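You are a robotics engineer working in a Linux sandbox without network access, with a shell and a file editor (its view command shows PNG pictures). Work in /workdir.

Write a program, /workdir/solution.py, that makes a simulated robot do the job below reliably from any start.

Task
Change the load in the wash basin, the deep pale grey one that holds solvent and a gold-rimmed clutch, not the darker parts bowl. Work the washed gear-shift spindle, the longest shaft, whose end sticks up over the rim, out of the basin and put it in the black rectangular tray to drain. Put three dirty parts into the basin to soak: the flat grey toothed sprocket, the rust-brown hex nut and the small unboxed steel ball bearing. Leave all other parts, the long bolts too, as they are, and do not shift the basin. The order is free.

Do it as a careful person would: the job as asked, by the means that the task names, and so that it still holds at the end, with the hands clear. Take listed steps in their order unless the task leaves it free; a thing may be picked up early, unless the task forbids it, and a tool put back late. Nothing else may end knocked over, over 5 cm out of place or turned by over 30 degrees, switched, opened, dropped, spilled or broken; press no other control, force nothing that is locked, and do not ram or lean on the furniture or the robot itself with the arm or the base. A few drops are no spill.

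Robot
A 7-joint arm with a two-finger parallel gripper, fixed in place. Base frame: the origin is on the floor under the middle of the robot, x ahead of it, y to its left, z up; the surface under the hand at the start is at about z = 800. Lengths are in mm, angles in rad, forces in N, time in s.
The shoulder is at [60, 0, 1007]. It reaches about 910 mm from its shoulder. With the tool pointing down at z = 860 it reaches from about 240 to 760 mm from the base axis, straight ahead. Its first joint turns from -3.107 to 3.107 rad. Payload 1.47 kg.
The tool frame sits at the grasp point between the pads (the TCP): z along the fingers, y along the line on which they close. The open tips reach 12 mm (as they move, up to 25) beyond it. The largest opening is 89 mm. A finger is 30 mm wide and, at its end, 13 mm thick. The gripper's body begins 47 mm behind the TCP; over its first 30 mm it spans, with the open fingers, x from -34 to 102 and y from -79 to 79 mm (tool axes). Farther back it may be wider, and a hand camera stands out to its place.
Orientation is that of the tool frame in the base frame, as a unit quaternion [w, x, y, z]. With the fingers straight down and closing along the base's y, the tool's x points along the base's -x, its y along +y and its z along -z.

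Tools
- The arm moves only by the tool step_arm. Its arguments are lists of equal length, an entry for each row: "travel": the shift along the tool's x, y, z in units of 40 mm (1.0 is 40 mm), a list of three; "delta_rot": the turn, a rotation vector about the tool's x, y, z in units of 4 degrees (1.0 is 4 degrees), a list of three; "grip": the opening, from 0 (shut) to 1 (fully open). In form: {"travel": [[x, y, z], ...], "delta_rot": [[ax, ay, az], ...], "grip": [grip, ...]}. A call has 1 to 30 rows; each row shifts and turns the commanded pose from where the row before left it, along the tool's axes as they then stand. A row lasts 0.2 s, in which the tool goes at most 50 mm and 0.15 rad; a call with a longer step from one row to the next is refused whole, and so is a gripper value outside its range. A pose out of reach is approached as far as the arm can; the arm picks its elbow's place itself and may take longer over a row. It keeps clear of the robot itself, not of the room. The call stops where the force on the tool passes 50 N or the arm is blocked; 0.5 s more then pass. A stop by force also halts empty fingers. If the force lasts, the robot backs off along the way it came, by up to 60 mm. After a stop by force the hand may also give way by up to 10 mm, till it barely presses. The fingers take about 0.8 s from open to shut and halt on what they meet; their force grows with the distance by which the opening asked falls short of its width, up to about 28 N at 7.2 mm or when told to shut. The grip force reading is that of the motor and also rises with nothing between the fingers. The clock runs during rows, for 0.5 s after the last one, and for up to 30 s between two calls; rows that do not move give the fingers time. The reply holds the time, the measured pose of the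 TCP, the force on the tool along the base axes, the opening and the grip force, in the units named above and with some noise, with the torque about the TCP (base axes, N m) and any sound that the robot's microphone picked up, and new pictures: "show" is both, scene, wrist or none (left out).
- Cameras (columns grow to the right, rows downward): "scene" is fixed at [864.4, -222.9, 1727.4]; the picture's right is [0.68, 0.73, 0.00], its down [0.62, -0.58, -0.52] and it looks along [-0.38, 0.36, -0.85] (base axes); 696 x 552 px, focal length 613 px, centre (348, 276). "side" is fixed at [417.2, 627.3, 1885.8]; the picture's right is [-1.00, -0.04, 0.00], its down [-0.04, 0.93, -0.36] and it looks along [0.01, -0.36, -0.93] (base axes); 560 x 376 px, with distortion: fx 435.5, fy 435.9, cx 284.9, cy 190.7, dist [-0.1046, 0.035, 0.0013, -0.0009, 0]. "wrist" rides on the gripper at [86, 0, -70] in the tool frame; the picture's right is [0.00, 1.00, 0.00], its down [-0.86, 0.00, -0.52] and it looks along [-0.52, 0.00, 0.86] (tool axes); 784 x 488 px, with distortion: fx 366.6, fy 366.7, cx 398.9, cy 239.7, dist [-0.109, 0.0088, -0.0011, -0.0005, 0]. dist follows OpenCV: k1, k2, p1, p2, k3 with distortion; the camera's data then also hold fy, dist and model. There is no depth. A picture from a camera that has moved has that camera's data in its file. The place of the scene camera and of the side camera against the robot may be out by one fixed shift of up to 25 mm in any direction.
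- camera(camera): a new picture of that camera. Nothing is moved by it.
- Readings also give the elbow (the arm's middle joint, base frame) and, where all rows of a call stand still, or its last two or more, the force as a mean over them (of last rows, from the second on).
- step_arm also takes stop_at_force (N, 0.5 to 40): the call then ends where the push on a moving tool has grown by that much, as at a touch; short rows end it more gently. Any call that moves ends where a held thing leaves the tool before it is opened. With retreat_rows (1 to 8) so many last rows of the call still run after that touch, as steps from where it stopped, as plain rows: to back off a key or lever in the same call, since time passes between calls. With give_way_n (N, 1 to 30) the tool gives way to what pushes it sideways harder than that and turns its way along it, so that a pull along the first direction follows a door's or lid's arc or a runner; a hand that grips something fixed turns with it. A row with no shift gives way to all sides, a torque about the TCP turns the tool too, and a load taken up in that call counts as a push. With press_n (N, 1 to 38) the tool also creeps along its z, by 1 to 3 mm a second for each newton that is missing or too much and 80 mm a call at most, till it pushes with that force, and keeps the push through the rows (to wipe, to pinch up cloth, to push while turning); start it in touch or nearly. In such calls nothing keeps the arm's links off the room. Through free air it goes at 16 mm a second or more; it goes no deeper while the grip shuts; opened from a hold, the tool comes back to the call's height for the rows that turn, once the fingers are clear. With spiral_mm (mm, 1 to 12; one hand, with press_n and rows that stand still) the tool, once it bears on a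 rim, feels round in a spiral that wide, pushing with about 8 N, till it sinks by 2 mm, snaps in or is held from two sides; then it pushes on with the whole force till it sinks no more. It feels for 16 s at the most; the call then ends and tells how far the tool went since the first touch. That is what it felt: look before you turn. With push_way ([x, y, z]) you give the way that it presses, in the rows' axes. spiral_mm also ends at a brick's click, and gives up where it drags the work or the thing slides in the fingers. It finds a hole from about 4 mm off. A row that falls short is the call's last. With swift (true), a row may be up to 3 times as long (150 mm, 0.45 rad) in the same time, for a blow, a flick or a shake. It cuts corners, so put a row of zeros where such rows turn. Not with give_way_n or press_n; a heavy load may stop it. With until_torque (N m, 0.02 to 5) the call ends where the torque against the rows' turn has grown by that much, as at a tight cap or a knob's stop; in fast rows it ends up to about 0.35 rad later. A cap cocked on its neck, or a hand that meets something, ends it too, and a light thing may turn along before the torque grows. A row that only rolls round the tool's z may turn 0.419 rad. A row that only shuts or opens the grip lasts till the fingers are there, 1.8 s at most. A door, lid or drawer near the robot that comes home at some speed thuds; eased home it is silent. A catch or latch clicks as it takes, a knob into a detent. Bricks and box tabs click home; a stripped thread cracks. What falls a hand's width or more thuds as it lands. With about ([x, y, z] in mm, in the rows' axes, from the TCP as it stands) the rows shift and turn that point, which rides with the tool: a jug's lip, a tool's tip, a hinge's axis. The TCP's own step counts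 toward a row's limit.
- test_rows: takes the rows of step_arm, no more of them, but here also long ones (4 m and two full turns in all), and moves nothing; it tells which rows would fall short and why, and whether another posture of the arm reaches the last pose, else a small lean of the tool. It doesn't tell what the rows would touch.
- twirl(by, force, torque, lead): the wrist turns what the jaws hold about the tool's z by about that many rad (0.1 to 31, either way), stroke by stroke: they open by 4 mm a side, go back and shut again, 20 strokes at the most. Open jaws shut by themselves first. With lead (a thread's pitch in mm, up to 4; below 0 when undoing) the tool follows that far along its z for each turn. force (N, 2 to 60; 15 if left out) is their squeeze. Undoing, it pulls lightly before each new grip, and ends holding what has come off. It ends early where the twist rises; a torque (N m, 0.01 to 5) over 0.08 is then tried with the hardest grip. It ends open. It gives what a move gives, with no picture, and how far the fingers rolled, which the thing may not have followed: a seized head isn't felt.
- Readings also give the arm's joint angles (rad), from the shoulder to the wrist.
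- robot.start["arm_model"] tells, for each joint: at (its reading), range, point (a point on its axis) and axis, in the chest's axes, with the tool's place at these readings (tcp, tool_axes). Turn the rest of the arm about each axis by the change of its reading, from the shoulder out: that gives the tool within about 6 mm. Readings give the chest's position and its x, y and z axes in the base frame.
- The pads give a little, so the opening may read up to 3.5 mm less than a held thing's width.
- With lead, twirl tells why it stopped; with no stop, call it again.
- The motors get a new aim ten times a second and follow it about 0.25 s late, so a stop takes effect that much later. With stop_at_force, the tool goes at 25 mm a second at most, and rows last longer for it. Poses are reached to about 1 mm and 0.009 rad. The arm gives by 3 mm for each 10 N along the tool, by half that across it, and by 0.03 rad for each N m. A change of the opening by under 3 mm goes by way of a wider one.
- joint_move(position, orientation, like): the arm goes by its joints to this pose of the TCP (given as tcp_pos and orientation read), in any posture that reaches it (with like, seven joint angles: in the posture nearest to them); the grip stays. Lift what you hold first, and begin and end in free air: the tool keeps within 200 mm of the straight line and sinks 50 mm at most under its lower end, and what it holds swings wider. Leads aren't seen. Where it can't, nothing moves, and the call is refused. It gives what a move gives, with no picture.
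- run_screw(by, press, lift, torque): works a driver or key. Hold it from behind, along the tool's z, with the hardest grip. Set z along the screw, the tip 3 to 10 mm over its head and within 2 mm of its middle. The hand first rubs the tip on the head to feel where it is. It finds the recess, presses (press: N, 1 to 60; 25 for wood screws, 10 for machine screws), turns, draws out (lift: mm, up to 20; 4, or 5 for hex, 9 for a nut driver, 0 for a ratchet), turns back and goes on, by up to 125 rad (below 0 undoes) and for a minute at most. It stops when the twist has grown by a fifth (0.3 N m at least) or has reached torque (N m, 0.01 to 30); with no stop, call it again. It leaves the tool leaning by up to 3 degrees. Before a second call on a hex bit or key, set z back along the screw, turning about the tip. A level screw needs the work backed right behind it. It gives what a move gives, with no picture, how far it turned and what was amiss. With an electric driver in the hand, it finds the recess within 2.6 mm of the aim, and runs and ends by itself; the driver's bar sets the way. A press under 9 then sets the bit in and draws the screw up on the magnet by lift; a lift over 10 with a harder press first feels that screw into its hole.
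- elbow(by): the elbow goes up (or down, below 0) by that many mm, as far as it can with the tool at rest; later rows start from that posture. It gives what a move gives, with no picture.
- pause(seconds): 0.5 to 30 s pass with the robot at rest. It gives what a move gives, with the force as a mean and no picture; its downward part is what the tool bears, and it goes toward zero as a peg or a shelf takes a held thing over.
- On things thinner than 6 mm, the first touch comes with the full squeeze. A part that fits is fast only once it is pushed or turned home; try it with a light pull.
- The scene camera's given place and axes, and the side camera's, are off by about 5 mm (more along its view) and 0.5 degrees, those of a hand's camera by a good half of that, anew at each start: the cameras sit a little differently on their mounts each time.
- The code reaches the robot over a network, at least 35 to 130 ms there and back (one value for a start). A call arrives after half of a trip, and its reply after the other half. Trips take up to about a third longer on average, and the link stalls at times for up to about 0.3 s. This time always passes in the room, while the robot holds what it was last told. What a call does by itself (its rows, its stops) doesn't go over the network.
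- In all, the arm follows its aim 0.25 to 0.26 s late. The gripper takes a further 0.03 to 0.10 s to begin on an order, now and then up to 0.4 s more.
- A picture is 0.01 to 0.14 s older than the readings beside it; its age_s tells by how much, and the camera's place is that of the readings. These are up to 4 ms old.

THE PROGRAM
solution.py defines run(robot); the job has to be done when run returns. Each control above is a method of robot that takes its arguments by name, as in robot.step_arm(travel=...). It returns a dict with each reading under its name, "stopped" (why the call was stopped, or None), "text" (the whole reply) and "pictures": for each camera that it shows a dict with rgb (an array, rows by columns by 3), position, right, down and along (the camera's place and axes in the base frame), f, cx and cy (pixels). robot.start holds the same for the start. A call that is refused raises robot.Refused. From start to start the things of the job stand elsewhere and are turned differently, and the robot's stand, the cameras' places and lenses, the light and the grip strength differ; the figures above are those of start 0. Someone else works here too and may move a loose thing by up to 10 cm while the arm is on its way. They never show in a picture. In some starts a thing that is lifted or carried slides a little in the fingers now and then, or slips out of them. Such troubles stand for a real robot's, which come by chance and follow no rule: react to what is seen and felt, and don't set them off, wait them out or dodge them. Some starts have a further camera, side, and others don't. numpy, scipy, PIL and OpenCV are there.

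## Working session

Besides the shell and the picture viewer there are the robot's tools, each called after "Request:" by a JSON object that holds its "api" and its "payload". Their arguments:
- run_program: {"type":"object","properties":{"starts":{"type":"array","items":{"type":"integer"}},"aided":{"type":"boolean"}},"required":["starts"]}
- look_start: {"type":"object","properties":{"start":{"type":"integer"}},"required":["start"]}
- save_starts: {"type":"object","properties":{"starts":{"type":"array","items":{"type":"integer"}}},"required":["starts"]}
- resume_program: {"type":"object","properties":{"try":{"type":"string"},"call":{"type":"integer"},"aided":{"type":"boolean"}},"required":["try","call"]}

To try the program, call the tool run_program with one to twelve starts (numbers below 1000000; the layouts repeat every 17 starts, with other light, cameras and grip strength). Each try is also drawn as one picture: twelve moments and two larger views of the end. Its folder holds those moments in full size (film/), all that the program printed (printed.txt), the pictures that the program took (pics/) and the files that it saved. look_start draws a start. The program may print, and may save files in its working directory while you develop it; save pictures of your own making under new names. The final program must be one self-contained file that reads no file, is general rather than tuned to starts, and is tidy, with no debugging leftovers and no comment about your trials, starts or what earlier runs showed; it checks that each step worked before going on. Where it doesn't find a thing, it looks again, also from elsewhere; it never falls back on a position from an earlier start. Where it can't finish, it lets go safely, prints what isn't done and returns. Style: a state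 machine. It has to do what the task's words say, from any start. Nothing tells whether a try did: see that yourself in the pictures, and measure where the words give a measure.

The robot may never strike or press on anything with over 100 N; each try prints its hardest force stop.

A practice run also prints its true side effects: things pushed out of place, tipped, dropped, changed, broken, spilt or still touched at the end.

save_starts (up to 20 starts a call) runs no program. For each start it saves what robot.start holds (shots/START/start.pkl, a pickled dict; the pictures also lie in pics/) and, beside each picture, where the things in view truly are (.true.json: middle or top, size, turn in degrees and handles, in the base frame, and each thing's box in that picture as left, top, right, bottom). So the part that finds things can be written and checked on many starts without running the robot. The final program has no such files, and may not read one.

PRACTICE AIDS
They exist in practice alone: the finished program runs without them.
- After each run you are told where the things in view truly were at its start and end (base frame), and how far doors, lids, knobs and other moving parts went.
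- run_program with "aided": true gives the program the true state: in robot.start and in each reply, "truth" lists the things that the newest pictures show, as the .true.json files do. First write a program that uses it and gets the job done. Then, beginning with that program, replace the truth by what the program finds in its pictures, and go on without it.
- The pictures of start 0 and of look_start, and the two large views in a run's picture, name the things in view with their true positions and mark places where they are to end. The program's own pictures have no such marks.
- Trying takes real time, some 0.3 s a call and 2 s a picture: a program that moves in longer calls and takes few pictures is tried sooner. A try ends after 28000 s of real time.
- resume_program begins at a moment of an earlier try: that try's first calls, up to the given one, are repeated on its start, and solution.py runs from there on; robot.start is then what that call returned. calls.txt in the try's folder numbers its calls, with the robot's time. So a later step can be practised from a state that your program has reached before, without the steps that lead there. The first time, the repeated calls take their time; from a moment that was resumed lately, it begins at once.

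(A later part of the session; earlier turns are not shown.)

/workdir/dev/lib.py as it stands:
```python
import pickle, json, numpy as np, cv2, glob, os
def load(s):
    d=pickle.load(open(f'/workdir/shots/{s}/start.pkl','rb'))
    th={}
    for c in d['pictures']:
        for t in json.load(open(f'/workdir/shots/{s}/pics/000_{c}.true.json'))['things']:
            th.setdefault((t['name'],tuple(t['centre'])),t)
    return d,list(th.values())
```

View /workdir/dev/m0.png

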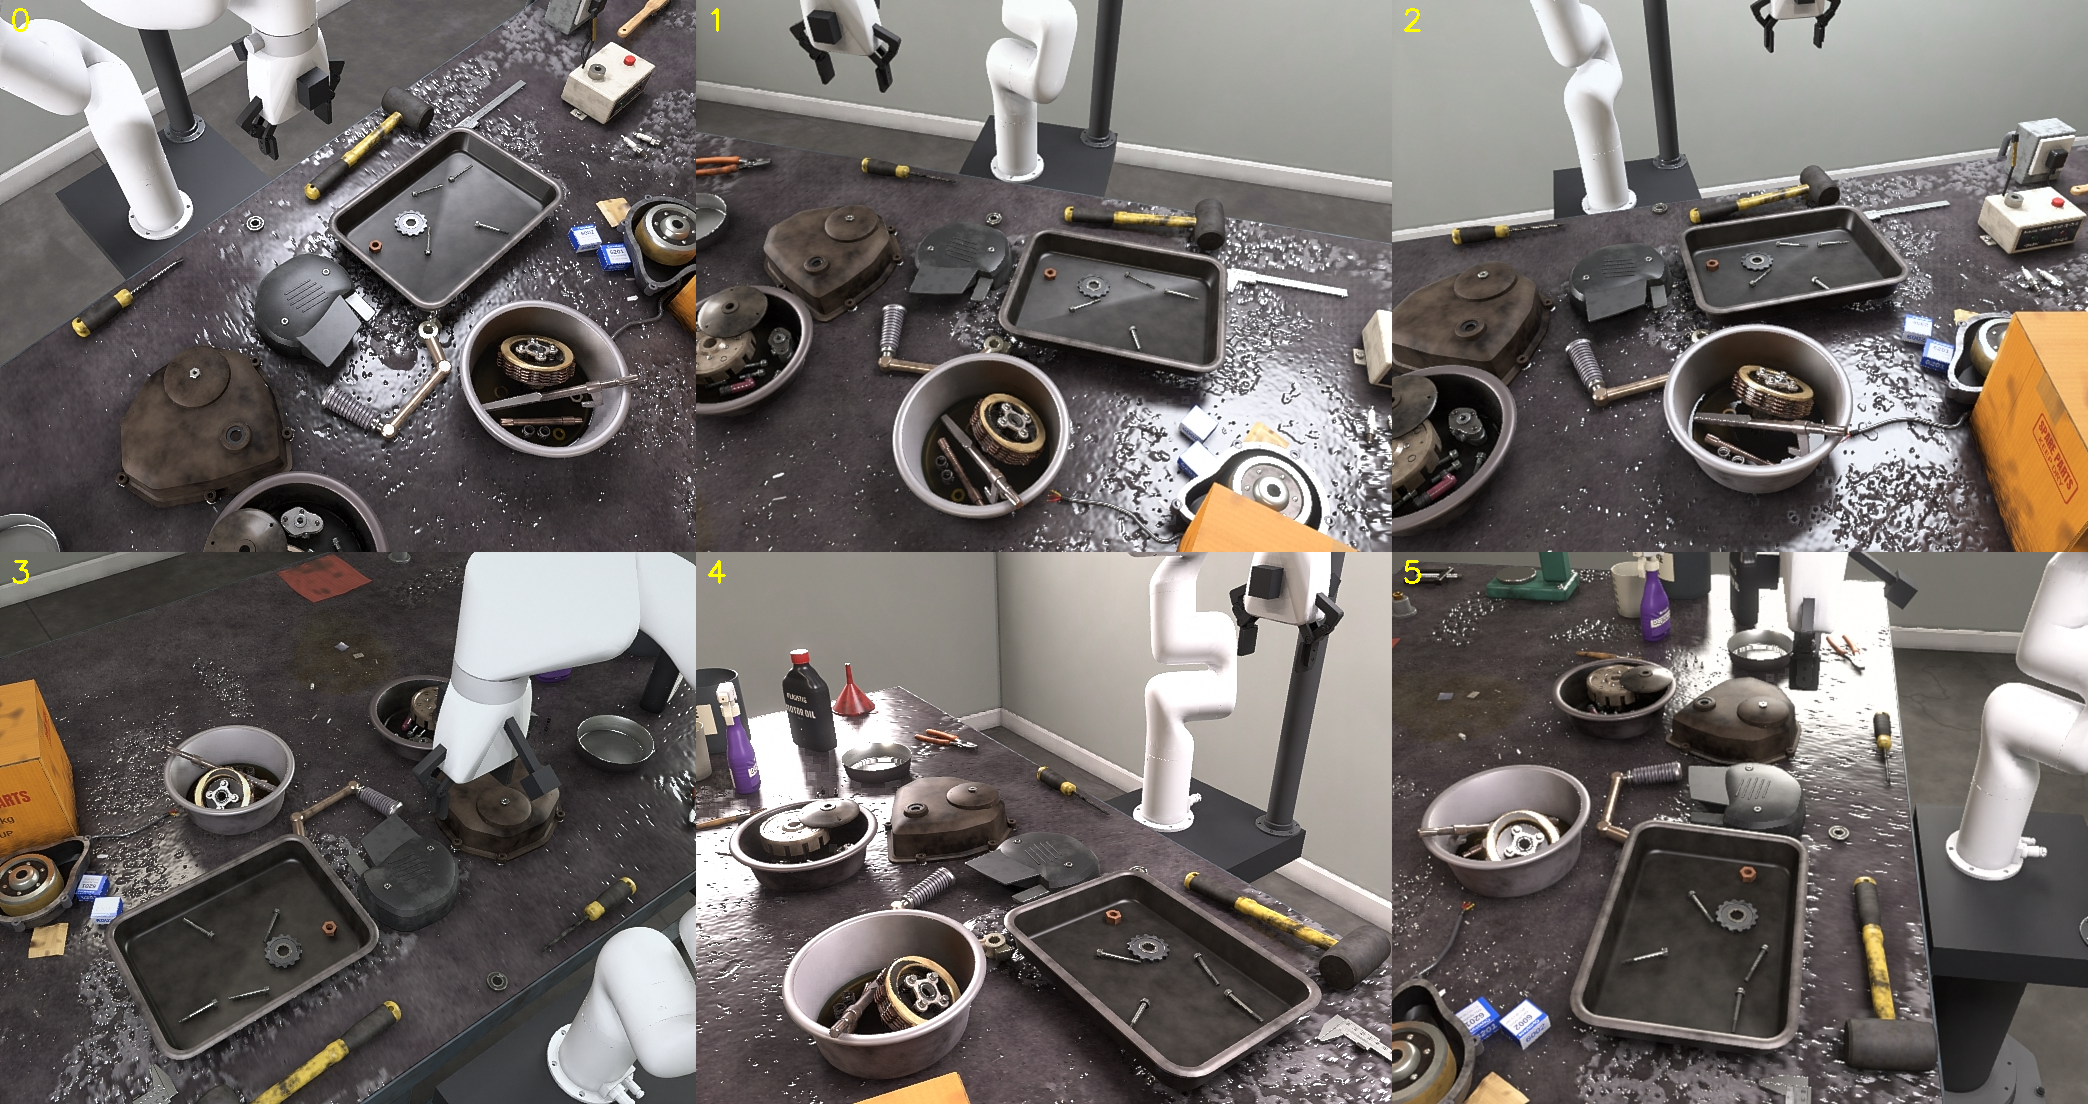

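View /workdir/dev/m1.png

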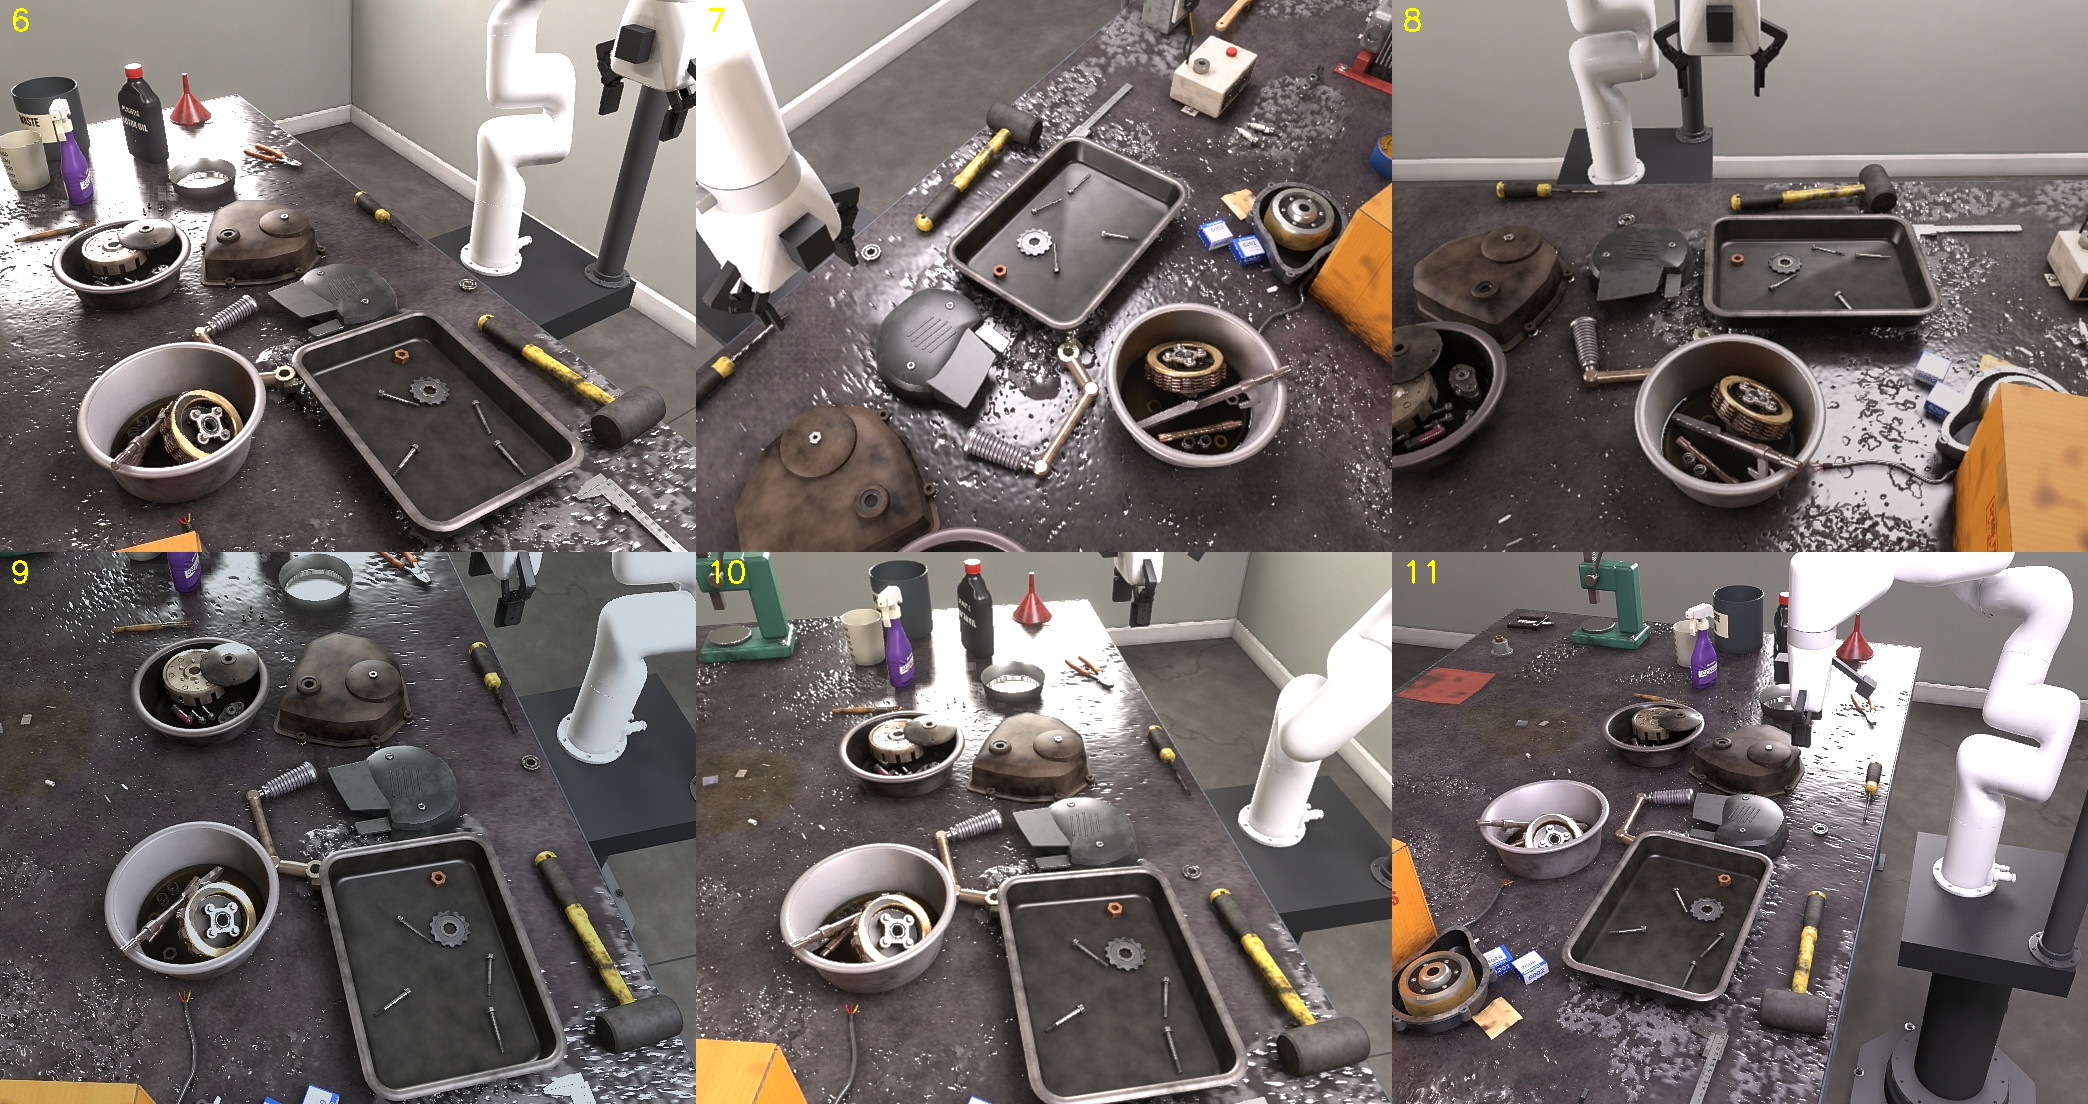

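View /workdir/dev/m2.png

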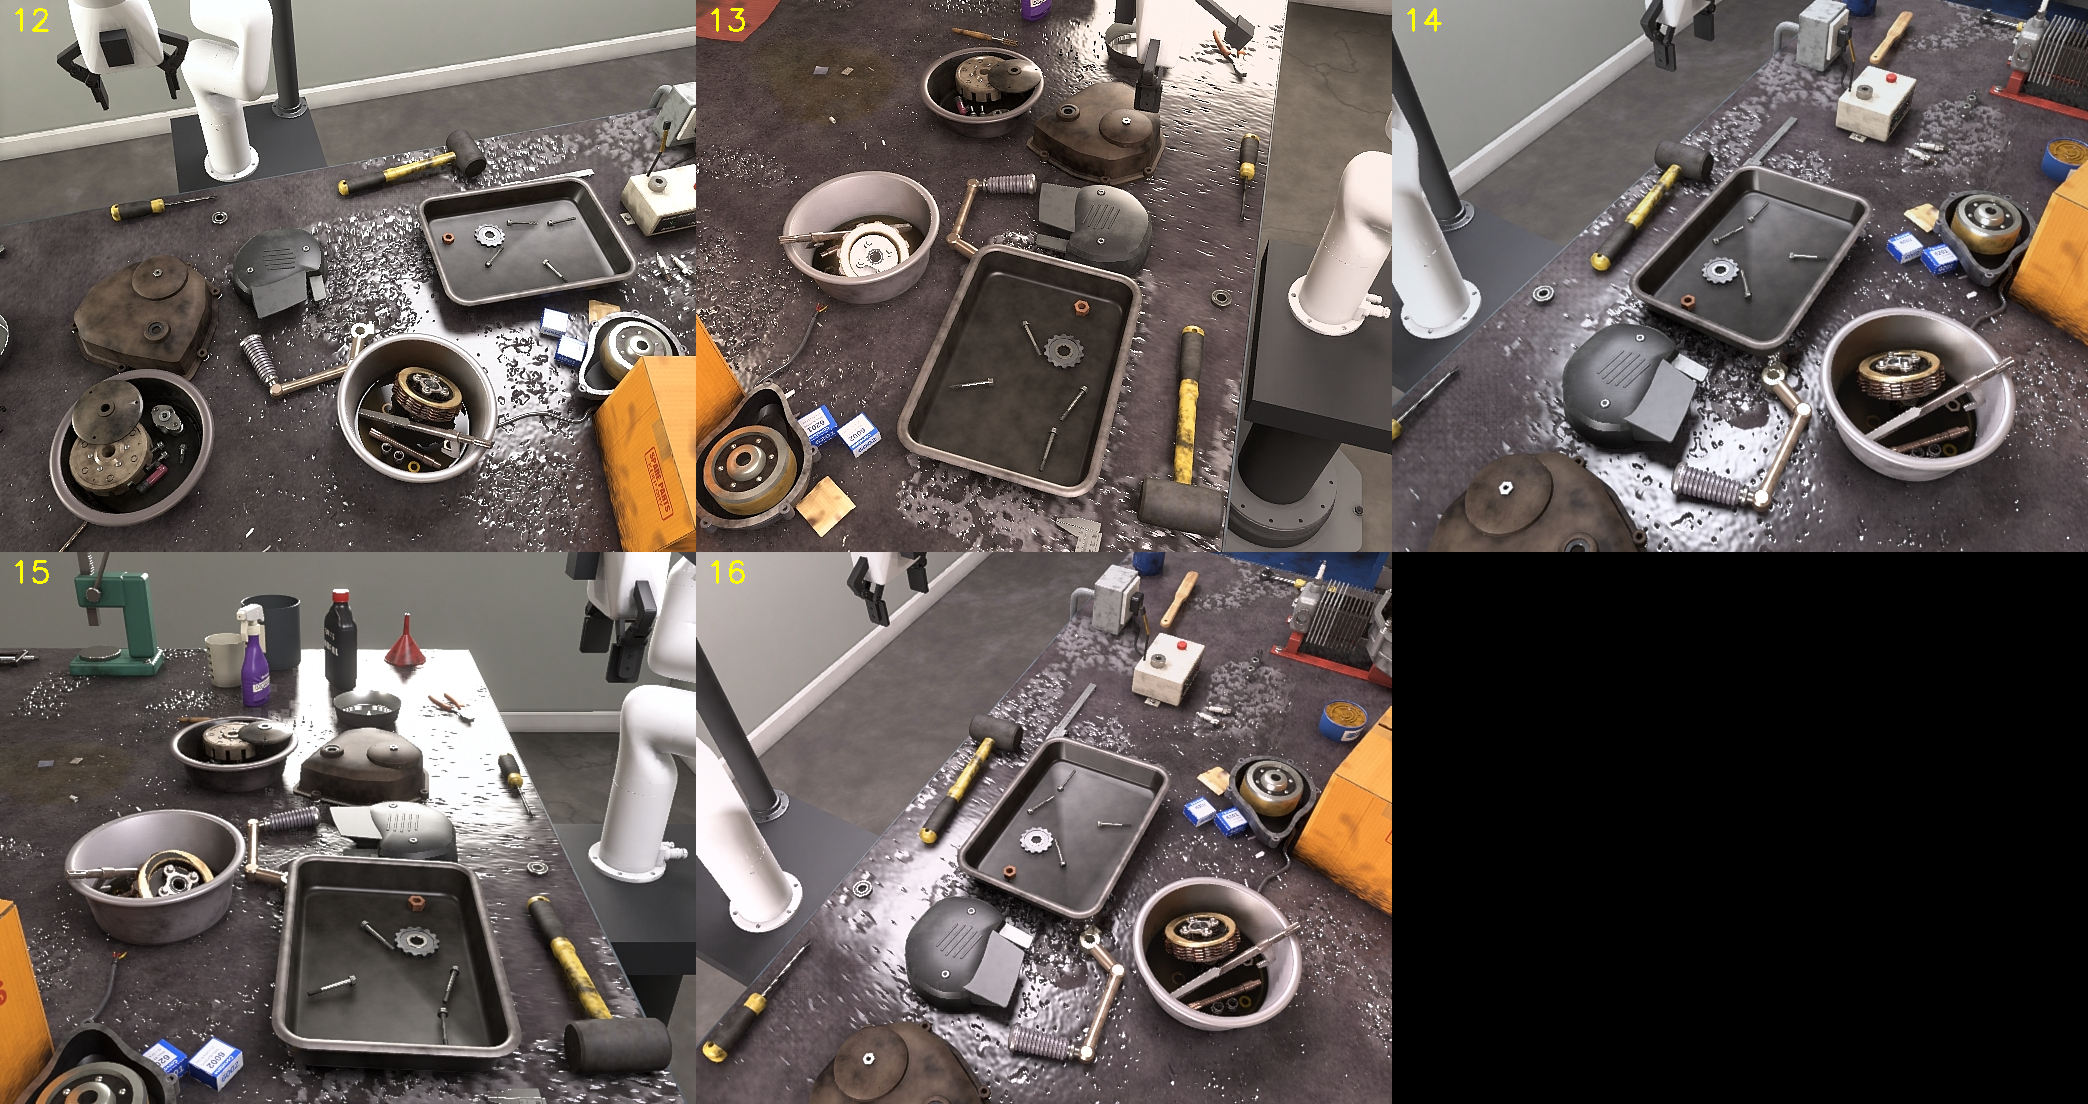

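```bash
cd /workdir; python3 -c "
import sys; sys.path.insert(0,'dev')
from lib import *
ims=[]
for s in [0,7,1,12,9,13]:
    t=[t for t in json.load(open(f'shots/{s}/pics/000_scene.true.json'))['things'] if t['name']=='wash basin'][0]
    l,tp,r,b=t['box']; cx,cy=(l+r)//2,(tp+b)//2
    im=cv2.imread(f'shots/{s}/pics/000_scene.png')
    c=cv2.getRectSubPix(im,(210,210),(cx,cy))
    ims.append(cv2.resize(c,(630,630),interpolation=cv2.INTER_CUBIC))
cv2.imwrite('dev/a.png',np.vstack([np.hstack(ims[:3]),np.hstack(ims[3:])]))
"
```

```text
(no output)
```

View /workdir/dev/a.png

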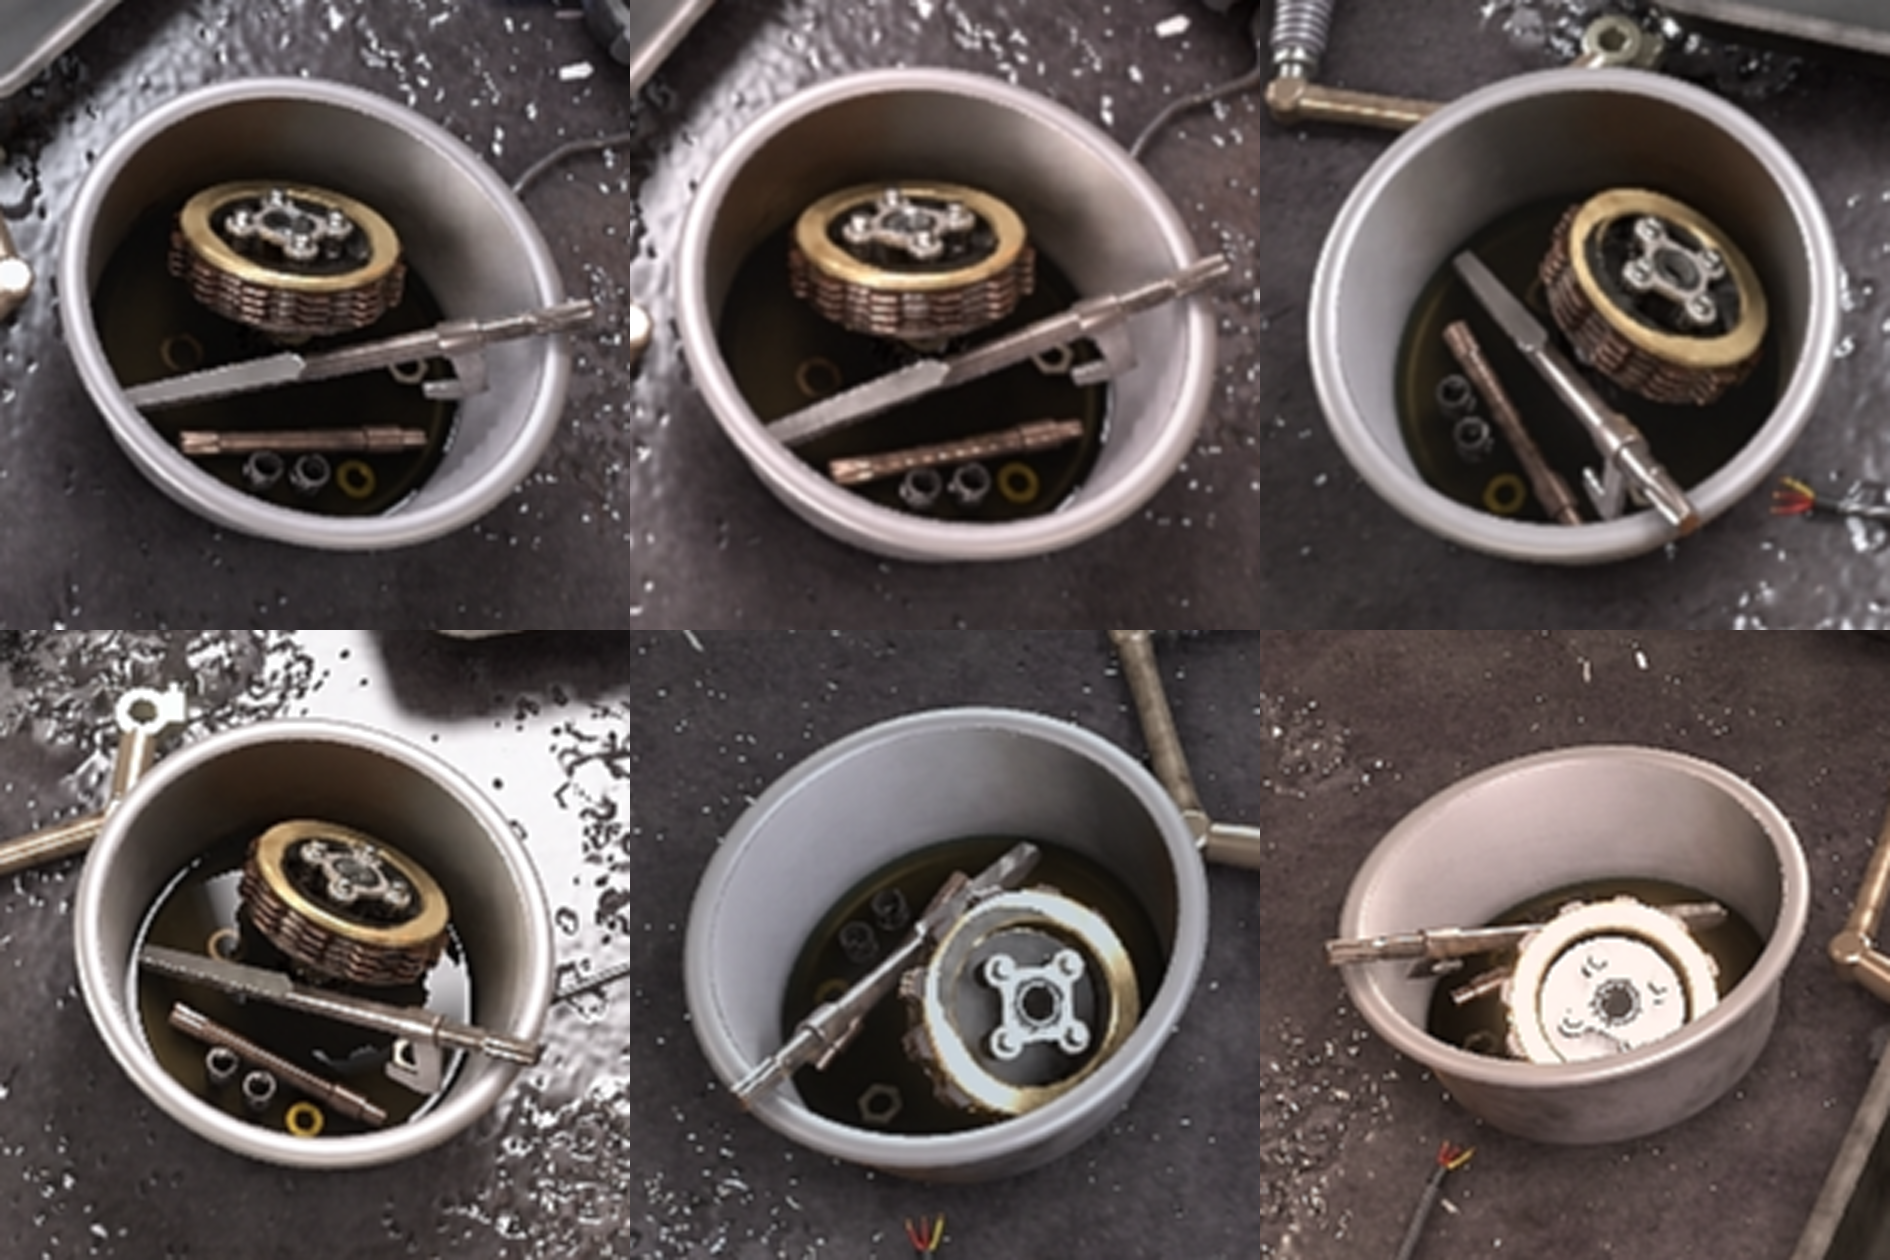

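```bash
cd /workdir; cat > dev/kin.py <<'EOF'
import numpy as np
from scipy.spatial.transform import Rotation as Rot
from scipy.optimize import least_squares
class Arm:
    def __init__(s, start):
        m=start['arm_model']; s.at=np.array(m['at']); s.rng=np.array(m['range'])
        o=np.array(start['chest position'])
        s.pt=np.array(m['point'])+o; s.ax=np.array(m['axis']); s.ax/=np.linalg.norm(s.ax,axis=1)[:,None]
        s.p0=np.array(m['tcp'])+o; s.R0=Rot.from_matrix(np.array(m['tool_axes']).T).as_matrix()
    def fk(s,q,pts=False):
        R=np.eye(3); t=np.zeros(3); P=[]
        Rs=Rot.from_rotvec(s.ax*(np.array(q)-s.at)[:,None]).as_matrix()
        for i in range(7):
            P.append(R@s.pt[i]+t)
            t=t+R@(s.pt[i]-Rs[i]@s.pt[i]); R=R@Rs[i]
        return (R@s.p0+t,R@s.R0,P) if pts else (R@s.p0+t,R@s.R0)
    def ik(s,p,R,q0):
        def f(q):
            a,B=s.fk(q)
            return np.r_[a-p,200*Rot.from_matrix(B@R.T).as_rotvec(),0.5*q[2]]
        r=least_squares(f,np.clip(q0,s.rng[:,0]+.03,s.rng[:,1]-.03),bounds=(s.rng[:,0]+.02,s.rng[:,1]-.02))
        return r.x,np.linalg.norm(r.fun[:6])
def tool(az,tilt,roll=0):
    # lean towards az by tilt; roll 0: camera on the far side
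    R0=np.array([[1,0,0],[0,-1,0],[0,0,-1.]])
    return Rot.from_euler('z',az).as_matrix()@Rot.from_euler('y',-tilt).as_matrix()@R0@Rot.from_euler('z',roll).as_matrix()
EOF
python3 -c "
import sys; sys.path.insert(0,'dev')
from lib import *; from kin import *
np.set_printoptions(precision=2,suppress=True)
d,_=load(0); A=Arm(d)
print(A.fk(np.zeros(7),True))
for p in [(842,205,860),(842,255,860),(892,205,860),(892,255,860),(804,176,830),(854,176,830),(804,206,1000),(854,206,1000),(221,54,825)]:
    p=np.array(p,float); az=np.arctan2(p[1],p[0]-60)
    for t in range(0,70,3):
        q,e=A.ik(p,tool(az,np.radians(t)),[az,.8,0,2,0,1,0])
        if e<0.1: print(p,t,q); break
"
```

```text
(array([ -41.1 ,    0.08, 1889.24]), array([[-1.,  0.,  0.],
       [-0., -1.,  0.],
       [ 0.,  0.,  1.]]), [array([  59.9,    0. , 1007. ]), array([  59.9,    0. , 1007. ]), array([  59.85,   -0.02, 1300.02]), array([ 112.36,    0.01, 1300.  ]), array([  34.87,    0.06, 1642.49]), array([  34.87,    0.06, 1642.49]), array([ -41.13,    0.04, 1739.44])])
[842. 205. 860.] 24 [ 0.26  1.15  0.    0.72 -0.    0.86 -0.  ]
[842. 255. 860.] 27 [ 0.32  1.2   0.    0.64 -0.    0.82 -0.  ]
[892. 205. 860.] 39 [ 0.24  1.25  0.    0.68 -0.    0.54 -0.  ]
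[892. 255. 860.] 42 [ 0.3   1.42  0.    0.4  -0.    0.59 -0.  ]
[804. 176. 830.] 12 [ 0.23  1.15 -0.    0.71 -0.    1.07 -0.  ]
[854. 176. 830.] 24 [ 0.22  1.23 -0.    0.65 -0.    0.84 -0.  ]
[ 804.  206. 1000.] 21 [ 0.27  0.94  0.    0.66 -0.    1.17 -0.  ]
[ 854.  206. 1000.] 33 [ 0.25  0.99  0.    0.69 -0.    0.89 -0.  ]
[221.  54. 825.] 0 [-0.41 -1.55  1.04  3.14  1.04  1.55 -0.73]
```

```bash
cd /workdir; cat > dev/base.py <<'EOF'
import numpy as np, cv2, pickle, json
from scipy.spatial.transform import Rotation as Rot
from scipy.optimize import least_squares
np.set_printoptions(precision=2,suppress=True,linewidth=160)
exec(open('/workdir/dev/kin.py').read()) if False else None
EOF
cat dev/kin.py > dev/base.py; cat >> dev/base.py <<'EOF'
import cv2, pickle, json
np.set_printoptions(precision=2,suppress=True,linewidth=160)
def quat(R):
    x,y,z,w=Rot.from_matrix(R).as_quat(); return [float(w),float(x),float(y),float(z)]
class H:
    def __init__(s,robot):
        s.r=robot; s.last=robot.start; s.g=s.last['opening']/89; s.g=min(1,s.g); s.n=0
        s.arm=Arm(robot.start) if 'arm_model' in robot.start else None
    @property
    def p(s): return np.array(s.last['tcp_pos'],float)
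    @property
    def R(s):
        w,x,y,z=s.last['orientation']; return Rot.from_quat([x,y,z,w]).as_matrix()
    def rows(s,p,R,step=40,turn=0.12):
        p0,R0=s.p,s.R; rv=Rot.from_matrix(R0.T@R).as_rotvec()
        n=int(max(1,np.ceil(np.linalg.norm(p-p0)/step),np.ceil(np.linalg.norm(rv)/turn)))
        T=[];D=[]
        for i in range(n):
            Ri=R0@Rot.from_rotvec(rv*i/n).as_matrix()
            T.append((Ri.T@(p-p0)/n/40).tolist()); D.append((rv/n/np.radians(4)).tolist())
        return T,D
    def move(s,p,R=None,g=None,step=40,**k):
        p=np.array(p,float); R=s.R if R is None else R
        if g is not None: s.g=g
        T,D=s.rows(p,R,step)
        for i in range(0,len(T),30):
            s.last=s.r.step_arm(travel=T[i:i+30],delta_rot=D[i:i+30],grip=[s.g]*len(T[i:i+30]),**k)
            if s.last['stopped']: break
        s.rep('move',p,R); return s.last
    def rep(s,w,p=None,R=None):
        l=s.last
        print(w,'t',l['t'],l['tcp_pos'],'err',None if p is None else s.p-p,None if R is None else round(np.degrees(Rot.from_matrix(R.T@s.R).magnitude()),2),'F',l['wrist_force'],'T',l['ft_torque'],'op',l['opening'],l['finger_force'],l['joint angles'],l['stopped'])
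    def grip(s,g):
        s.g=g; s.last=s.r.step_arm(travel=[[0,0,0]],delta_rot=[[0,0,0]],grip=[g]); s.rep('grip')
    def jm(s,p,R,like=None):
        p=np.array(p,float)
        k={} if like is None else dict(like=[float(a) for a in like])
        s.last=s.r.joint_move(position=p.tolist(),orientation=quat(R),**k); s.rep('jm',p,R)
    def test(s,p,R):
        T,D=s.rows(np.array(p,float),R,200,1)
        print('test',p,s.r.test_rows(travel=T,delta_rot=D,grip=[s.g]*len(T))['text'])
    def pic(s,cam='wrist',name=None):
        r=s.r.camera(camera=cam); s.n+=1
        pickle.dump((r,s.last),open(f'{name or s.n}_{cam}.pkl','wb')); return r
def truth(r,name):
    for t in r['truth'] if isinstance(r['truth'],list) else r['truth']['things']:
        if t['name']==name: return t
EOF
cp dev/base.py solution.py; cat >> solution.py <<'EOF'
def run(robot):
    h=H(robot); S=robot.start
    print(type(S['truth']), list(S.keys()))
    b=np.array(truth(S,'wash basin')['centre']); az=np.arctan2(b[1],b[0]-60)
    p=np.array([500,150,1100.]); R=tool(az,0.2)
    q,e=h.arm.ik(p,R,[az,.3,0,2,0,1,0]); h.jm(p,R,q)
    r=h.pic(); print(r['text']); print(r.keys())
    h.move([b[0]-30,b[1],1030],tool(az,np.radians(30))); r=h.pic(); print(h.last['text'])
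    print(r['truth'])
    h.move([b[0]+10,b[1],960],tool(az,np.radians(35))); r=h.pic()
    print(r['truth'])
    h.move([b[0]+10,b[1]-70,960],tool(az,np.radians(35))); r=h.pic()
    h.move([b[0]+10,b[1]+70,960],tool(az,np.radians(35))); r=h.pic()
    h.pic('scene'); h.pic('side')
    h.grip(0); h.pic(); h.pic('scene')
    h.grip(1)
    h.move([600,300,1000],tool(az,np.radians(20)))
    h.move([470,330,1000],tool(0,np.radians(25))); r=h.pic()
    s=np.array(truth(S,'front sprocket')['centre'])
    h.move([s[0],s[1],900],tool(0,0)); r=h.pic()
    h.move([s[0],s[1],900],tool(0,np.radians(25))); r=h.pic()
    h.move([350,100,1000],tool(0,0)); r=h.pic()
    s=np.array(truth(S,'worn ball bearing')['centre'])
    h.move([s[0]+30,s[1],900],tool(0.3,0)); r=h.pic()
    for p in [(221,54,825),(215,104,825),(200,50,825),(180,50,825)]:
        for t in (0,-10,-20):
            h.test(p,tool(np.arctan2(p[1],p[0]-60),np.radians(t)))
EOF
```

```text
(no output)
```

Request:
{"api": "run_program", "payload": {"starts": [0], "aided": true}}

```text
start 0: the program ran to its end; ended at 29 s after 39 calls; force stops 0; side effects: none; picture: runs/002_start0/film.png
truly, at the start (base frame, mm): gear-shift spindle middle [842.0, 205.0, 847.0], turned 50.0 degrees; drain tray middle [492.0, 350.0, 833.0], turned 180.0 degrees; front sprocket middle [451.0, 304.0, 812.0], turned -178.0 degrees; wash basin middle [804.0, 206.0, 846.0], turned 90.0 degrees; rusty nut middle [444.0, 220.0, 814.0], turned -178.0 degrees; worn ball bearing middle [252.0, 98.0, 804.0], turned -90.0 degrees; sprocket cover middle [468.0, 51.0, 825.0], turned 90.0 degrees; worn ball bearing inner race middle [252.0, 98.0, 804.0], turned to 0.0 degrees (shut 0.0, open 360.0); long flange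 bolt middle [502.0, 296.0, 816.0], turned -51.0 degrees; long flange bolt middle [417.0, 384.0, 811.0], turned -110.0 degrees; kick-start lever boss middle [634.0, 164.0, 811.0], turned to -0.0 degrees (shut 0.0, open -95.0); kick-start lever middle [647.0, 51.0, 815.0], turned 90.0 degrees; clutch cover middle [510.0, -202.0, 842.0], turned 90.0 degrees; long flange bolt middle [562.0, 397.0, 820.0], turned -156.0 degrees; flat screwdriver middle [225.0, -150.0, 815.0], turned 92.0 degrees; long flange bolt middle [433.0, 461.0, 812.0], turned -92.0 degrees
truly, at the end (base frame, mm): gear-shift spindle middle [842.0, 205.0, 847.0], turned 50.0 degrees; drain tray middle [492.0, 350.0, 833.0], turned 180.0 degrees; front sprocket middle [451.0, 304.0, 812.0], turned -178.0 degrees; wash basin middle [804.0, 206.0, 846.0], turned 90.0 degrees; rusty nut middle [444.0, 220.0, 814.0], turned -178.0 degrees; worn ball bearing middle [252.0, 98.0, 804.0], turned -90.0 degrees; worn ball bearing inner race middle [252.0, 98.0, 804.0], turned to 0.0 degrees (shut 0.0, open 360.0); sprocket cover middle [468.0, 51.0, 825.0], turned 90.0 degrees; flat screwdriver middle [225.0, -150.0, 815.0], turned 92.0 degrees; long flange bolt middle [502.0, 296.0, 816.0], turned -51.0 degrees; long flange bolt middle [417.0, 384.0, 811.0], turned -110.0 degrees; clutch cover middle [510.0, -202.0, 842.0], turned 90.0 degrees; kick-start lever boss middle [634.0, 164.0, 811.0], turned to -0.0 degrees (shut 0.0, open -95.0); rubber mallet middle [260.0, 370.0, 829.0], turned 94.0 degrees; kick-start lever middle [647.0, 51.0, 815.0], turned 90.0 degrees; long flange bolt middle [433.0, 461.0, 812.0], turned -92.0 degrees
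truly, parts that move: worn ball bearing inner race turns from 0 (shut) to 360 (open) degrees: 0 at the start, 0 to 0 on the way, 0 at the end; kick-start lever boss turns from 0 (shut) to -95 (open) degrees: -0 at the start, -0 to -0 on the way, -0 at the end; caliper slider slides from 0 (shut) to 150 (open) mm: -0 at the start, -0 to -0 on the way, -0 at the end
10.0 [817.1, 136.6, 959.2] err [ 3.1  0.6 -0.8] 0.49 F [0.1, 0.1, 0.2] T [-0.03, 0.03, 0.03] op 88.8 0.0 [0.159, 0.677, 0.016, 1.36, 0.115, 0.496, -0.19] None
move t 12.4 [812.0, 273.8, 961.0] err [-2.  -2.2  1. ] 0.27 F [0.0, 0.6, 0.4] T [-0.02, 0.0, -0.01] op 88.8 0.0 [0.414, 0.813, -0.087, 1.127, 0.007, 0.59, 0.098] None
grip t 15.1 [811.7, 275.3, 960.7] err None None F [0.0, -0.2, -0.4] T [0.01, -0.01, -0.04] op 0.1 22.4 [0.415, 0.817, -0.089, 1.124, 0.005, 0.592, 0.099] None
grip t 16.9 [811.7, 275.3, 960.6] err None None F [0.2, 0.7, 0.1] T [-0.01, 0.01, -0.03] op 88.8 0.2 [0.415, 0.817, -0.089, 1.124, 0.005, 0.592, 0.099] None
move t 18.9 [604.4, 302.3, 999.3] err [ 4.4  2.3 -0.7] 0.27 F [0.1, 0.7, 0.4] T [0.0, -0.02, -0.02] op 88.8 0.0 [0.621, 0.26, -0.099, 1.737, -0.091, 0.813, 0.314] None
move t 20.4 [465.9, 330.9, 998.0] err [-4.1  0.9 -2. ] 0.18 F [-0.2, -0.2, 0.6] T [-0.02, 0.01, 0.01] op 88.8 0.0 [0.808, -0.047, -0.024, 2.121, -0.435, 0.796, 1.051] None
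move t 22.1 [451.7, 304.1, 902.5] err [0.7 0.1 2.5] 0.28 F [0.6, -0.5, -0.4] T [-0.03, -0.03, 0.0] op 88.8 0.1 [0.721, 0.157, -0.063, 2.042, 0.01, 0.944, 0.654] None
move t 23.6 [451.5, 303.2, 900.7] err [ 0.5 -0.8  0.7] 0.21 F [-0.1, 0.4, -0.2] T [-0.01, 0.01, 0.0] op 88.8 0.1 [0.789, 0.002, -0.066, 2.354, -0.595, 0.524, 1.204] None
move t 25.7 [350.4, 101.2, 999.9] err [ 0.4  1.2 -0.1] 0.49 F [0.5, 0.3, -0.5] T [0.0, -0.01, -0.01] op 88.8 0.0 [0.724, -0.621, -0.319, 2.471, -0.185, 1.271, 0.517] None
move t 27.3 [280.6, 95.4, 902.9] err [-1.4 -2.6  2.9] 0.26 F [0.5, 1.0, 0.6] T [-0.03, 0.01, -0.01] op 88.8 0.1 [0.75, -0.829, -0.337, 2.866, -0.279, 1.098, 0.349] None
test (221, 54, 825) every row is in reach
test (221, 54, 825) every row is in reach
test (221, 54, 825) every row is in reach
test (215, 104, 825) every row is in reach
test (215, 104, 825) every row is in reach
test (215, 104, 825) every row is in reach
test (200, 50, 825) would fall short: row 1 (row 1: the arm would meet the robot's body; short by 31.0 mm and 0.017 rad; another posture of the arm reaches the last pose)
test (200, 50, 825) every row is in reach
test (200, 50, 825) every row is in reach
test (180, 50, 825) would fall short: row 1 (row 1: the arm would meet the robot's body; short by 46.0 mm and 0.035 rad; no clear posture reaches the last pose from here; it does with the tool turned by [0.244, 0.105, 0.0] rad about the base axes)
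test (180, 50, 825) every row is in reach
test (180, 50, 825) every row is in reach
```

```bash
cd /workdir; ls runs/002_start0 runs/002_start0/pics; head -c 7000 runs/002_start0/printed.txt
```

```text
runs/002_start0:
10_wrist.pkl
11_wrist.pkl
12_wrist.pkl
13_wrist.pkl
14_wrist.pkl
1_wrist.pkl
2_wrist.pkl
3_wrist.pkl
4_wrist.pkl
5_wrist.pkl
6_scene.pkl
7_side.pkl
8_wrist.pkl
9_scene.pkl
calls.txt
film
film.png
pics
printed.txt
solution.py

runs/002_start0/pics:
000_scene.json
000_scene.png
000_side.json
000_side.png
000_wrist.json
000_wrist.png
002_wrist.json
002_wrist.png
005_wrist.json
005_wrist.png
007_wrist.json
007_wrist.png
009_wrist.json
009_wrist.png
012_wrist.json
012_wrist.png
013_scene.json
013_scene.png
014_side.json
014_side.png
016_wrist.json
016_wrist.png
017_scene.json
017_scene.png
022_wrist.json
022_wrist.png
024_wrist.json
024_wrist.png
026_wrist.json
026_wrist.png
029_wrist.json
029_wrist.png
031_wrist.json
031_wrist.png
<class 'list'> ['stopped', 'text', 't', 'tcp_pos', 'orientation', 'wrist_force', 'ft_torque', 'opening', 'finger_force', 'joint angles', 'elbow', 'chest position', 'chest axes', 'truth', 'pictures', 'arm_model']
jm t 3.6 [499.9, 149.9, 1099.9] err [-0.1 -0.1 -0.1] 0.21 F [-0.3, 1.1, 0.0] T [0.04, -0.01, 0.01] op 88.8 0.0 [0.403, -0.209, -0.061, 1.939, -0.024, 1.211, 0.08] None
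taken
dict_keys(['stopped', 'text', 'taken', 'truth', 'pictures'])
move t 6.7 [773.5, 207.3, 1029.7] err [-0.5  1.3 -0.3] 0.53 F [-0.6, -0.3, 0.1] T [-0.07, 0.01, 0.0] op 88.8 0.2 [0.333, 0.578, -0.068, 1.267, 0.033, 0.78, -0.002] None
t: 6.7
tcp_pos: [773.5, 207.3, 1029.7]
orientation: [-0.031, 0.958, 0.13, 0.254]
wrist_force: [-0.6, -0.3, 0.1]
ft_torque: [-0.07, 0.01, 0.0]
opening: 88.8
finger_force: 0.2
joint angles: [0.333, 0.578, -0.068, 1.267, 0.033, 0.78, -0.002]
elbow: [254.9, 65.3, 1224.9]
joints allow a turn about the tool's z of: [3.316, -3.316]
chest position: [-0.1, 0.0, 1007.0]
chest axes: [[1.0, 0.0, 0.0], [0.0, 1.0, 0.0], [0.0, 0.0, 1.0]]
[{'name': 'gear-shift spindle', 'centre': [842.0, 205.0, 847.0], 'size': [230.0, 49.0, 18.0], 'yaw': 50.0, 'tilt': 114, 'foot_top_z': [774.0, 919.0]}, {'name': 'drain tray', 'centre': [492.0, 350.0, 833.0], 'size': [270.0, 350.0, 50.0], 'yaw': 180.0, 'tilt': 4, 'foot_top_z': [799.0, 866.0]}, {'name': 'front sprocket', 'centre': [451.0, 304.0, 812.0], 'size': [60.0, 60.0, 7.0], 'yaw': -178.0, 'tilt': 4, 'foot_top_z': [807.0, 818.0]}, {'name': 'wash basin', 'centre': [804.0, 206.0, 846.0], 'size': [243.0, 243.0, 92.0], 'yaw': 90.0, 'tilt': 0, 'foot_top_z': [800.0, 892.0]}, {'name': 'rusty nut', 'centre': [444.0, 220.0, 814.0], 'size': [23.0, 23.0, 12.0], 'yaw': -178.0, 'tilt': 4, 'foot_top_z': [808.0, 821.0]}, {'name': 'worn ball bearing', 'centre': [252.0, 98.0, 804.0], 'size': [32.0, 32.0, 9.0], 'yaw': -90.0, 'tilt': 0, 'foot_top_z': [800.0, 809.0]}, {'name': 'clutch bolt', 'centre': [785.0, 228.0, 876.0], 'size': [10.0, 9.0, 18.0], 'yaw': 136.0, 'tilt': 37, 'foot_top_z': [866.0, 886.0]}, {'name': 'clutch pack spring', 'centre': [789.0, 224.0, 867.0], 'size': [14.0, 14.0, 17.0], 'yaw': 136.0, 'tilt': 37, 'foot_top_z': [856.0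, 878.0]}, {'name': 'clutch bolt', 'centre': [755.0, 225.0, 862.0], 'size': [10.0, 9.0, 18.0], 'yaw': 136.0, 'tilt': 37, 'foot_top_z': [851.0, 872.0]}, {'name': 'clutch lifter plate', 'centre': [772.0, 241.0, 861.0], 'size': [63.0, 63.0, 8.0], 'yaw': 136.0, 'tilt': 37, 'foot_top_z': [839.0, 883.0]}, {'name': 'clutch bolt', 'centre': [788.0, 258.0, 862.0], 'size': [10.0, 9.0, 18.0], 'yaw': 136.0, 'tilt': 37, 'foot_top_z': [852.0, 872.0]}, {'name': 'clutch pack spring', 'centre': [759.0, 220.0, 853.0], 'size': [14.0, 14.0, 17.0], 'yaw': 135.0, 'tilt': 37, 'foot_top_z': [842.0, 864.0]}, {'name': 'clutch pack spring', 'centre': [792.0, 254.0, 853.0], 'size': [14.0, 14.0, 17.0], 'yaw': 136.0, 'tilt': 37, 'foot_top_z': [842.0, 864.0]}, {'name': 'clutch pack', 'centre': [778.0, 235.0, 849.0], 'size': [110.0, 110.0, 31.0], 'yaw': 136.0, 'tilt': 37, 'foot_top_z': [804.0, 895.0]}, {'name': 'clutch bolt', 'centre': [758.0, 255.0, 848.0], 'size': [10.0, 9.0, 18.0], 'yaw': 136.0, 'tilt': 37, 'foot_top_z': [837.0, 858.0]}, {'name': 'drive gear', 'centre': [801.0, 213.0, 821.0], 'size': [42.0, 42.0, 35.0], 'yaw': 90.0, 'tilt': 0, 'foot_top_z': [804.0, 839.0]}]
move t 8.1 [813.3, 204.2, 960.4] err [-0.7 -1.8  0.4] 0.21 F [-0.3, 0.0, -0.6] T [0.01, -0.02, 0.01] op 88.8 0.1 [0.293, 0.724, -0.044, 1.278, 0.063, 0.531, -0.042] None
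[{'name': 'gear-shift spindle', 'centre': [842.0, 205.0, 847.0], 'size': [230.0, 49.0, 18.0], 'yaw': 50.0, 'tilt': 114, 'foot_top_z': [774.0, 919.0]}, {'name': 'drain tray', 'centre': [492.0, 350.0, 833.0], 'size': [270.0, 350.0, 50.0], 'yaw': 180.0, 'tilt': 4, 'foot_top_z': [799.0, 866.0]}, {'name': 'front sprocket', 'centre': [451.0, 304.0, 812.0], 'size': [60.0, 60.0, 7.0], 'yaw': -178.0, 'tilt': 4, 'foot_top_z': [807.0, 818.0]}, {'name': 'wash basin', 'centre': [804.0, 206.0, 846.0], 'size': [243.0, 243.0, 92.0], 'yaw': 90.0, 'tilt': 0, 'foot_top_z': [800.0, 892.0]}, {'name': 'rusty nut', 'centre': [444.0, 220.0, 814.0], 'size': [23.0, 23.0, 12.0], 'yaw': -178.0, 'tilt': 4, 'foot_top_z': [808.0, 821.0]}, {'name': 'worn ball bearing', 'centre': [252.0, 98.0, 804.0], 'size': [32.0, 32.0, 9.0], 'yaw': -90.0, 'tilt': 0, 'foot_top_z': [800.0, 809.0]}, {'name': 'clutch bolt', 'centre': [785.0, 228.0, 876.0], 'size': [10.0, 9.0, 18.0], 'yaw': 136.0, 'tilt': 37, 'foot_top_z': [866.0, 886.0]}, {'name': 'clutch pack spring', 'centre': [789.0, 224.0, 867.0], 'size': [14.0, 14.0, 17.0], 'yaw': 136.0, 'tilt': 37, 'foot_top_z': [856.0, 878.0]}, {'name': 'clutch bolt', 'centre': [788.0, 258.0, 862.0], 'size': [10.0, 9.0, 18.0], 'yaw': 136.0, 'tilt': 37, 'foot_top_z': [852.0, 872.0]}, {'name': 'clutch lifter plate', 'centre': [772.0, 241.0, 861.0], 'size': [63.0, 63.0, 8.0], 'yaw': 136.0, 'tilt': 37, 'foot_top_z': [839.0, 883.0]}, {'name': 'clutch bolt', 'centre': [755.0, 225.0, 862.0], 'size': [10.0, 9.0, 18.0], 'yaw': 136.0, 'tilt': 37, 'foot_top_z': [851.0, 872.0]}, {'name': 'clutch pack spring', 'centre': [792.0, 254.0, 853.0], 'size': [14.0, 14.0, 17.0], 'yaw': 136.0, 'tilt': 37, 'foot_top_z': [842.0, 864.0]}, {'name': 'clutch pack spring', 'centre': [759.0, 220.0, 853.0], 'size':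 [14.0, 14.0, 17.0], 'yaw': 135.0, 'tilt': 37, 'foot_top_z': [842.0, 864.0]}, {'name': 'clutch pack', 'centre': [778.0, 235.0, 849.0], 'size': [110.0, 110.0, 31.0], 'yaw': 136.0, 'tilt': 37, 'foot_top_z': [804.0, 895.0]}, {'name': 'clutch bolt', 'centre': [758.0, 255.0, 848.0], 'size': [10.0, 9.0, 18.0], 'yaw': 136.0, 'tilt': 37, 'foot_top_z': [837.0, 858.0]}, {'name': 'drive gear', 'centre': [801.0, 213.0, 821.0], 'size': [42.0, 42.0, 35.0], 'yaw': 90.0, 'tilt': 0, 'foot_top_z': [804.0, 839.0]}]
move t 10.0 [817.1, 136.6, 959.2] err [ 3.1  0.6 -0.8] 0.49 F [0.1, 0.1, 0.2] T [-0.03, 0.03, 0.03] op 88.8 0.0 [0.159, 0.677, 0.016, 1.36, 0.115, 0.496, -0.19] None
move t 12.4 [812.0, 273.8, 961.0] err [-2.  -2.2  1. ] 0.27 F [0.0, 0.6, 0.4] T [-0.02, 0.0, -0.01] op 88.8 0.0 [0.414, 0.813, -0.087, 1.127, 0.007, 0.59, 0.098] None
grip t 15.1 [811.7, 275.3, 960.7] err None None F [0.0, -0.2, -0.4] T [0.01, -0.01, -0.04] op 0.1 22.4 [0.415, 0.817, -0.089, 1.124, 0.005, 0.592, 0.099] None
grip t 16.9 [811.7, 275.3, 960.6] err None None F [0.2, 0.7, 0.1] T [-0.01, 0.01, -0.03] op 88.8 0.2 [0.415, 0.817, -0.089, 1.124, 0.005, 0.592, 0.099] None
move t 18.9 [604.4, 302.3, 999.3] err [ 4.4  2.3 -0.7] 0.27 F [0.1, 0.7, 0.4] T [0.0, -0.02, -0.02] op 88.8 0.0 [0.621, 0.26, -0.099, 1.737, -0.091, 0.813, 0.314] None
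move t 20.4 [465.9, 330.9, 998.0] err [-4.1  0.9 -2. ] 0.18 F [-0.2, -0.2, 0.6] T [-0.02, 0.01, 0.01] op 88.8 0.0 [0.808, -0.047, -0.024, 2.121, -0.435, 0.796, 1.051] None
move t 22.1 [451.7, 304.1, 902.5] err [0.7 0.1 2.5] 0.28 F [0.6, -0.5, -0.4] T [-0.03, -0.03, 0.0] op 88.8 0.1 [0.721, 0.157, -0.063, 2.042, 0.01, 0.944, 0.654] None
move t 23.6 [451.5, 
```

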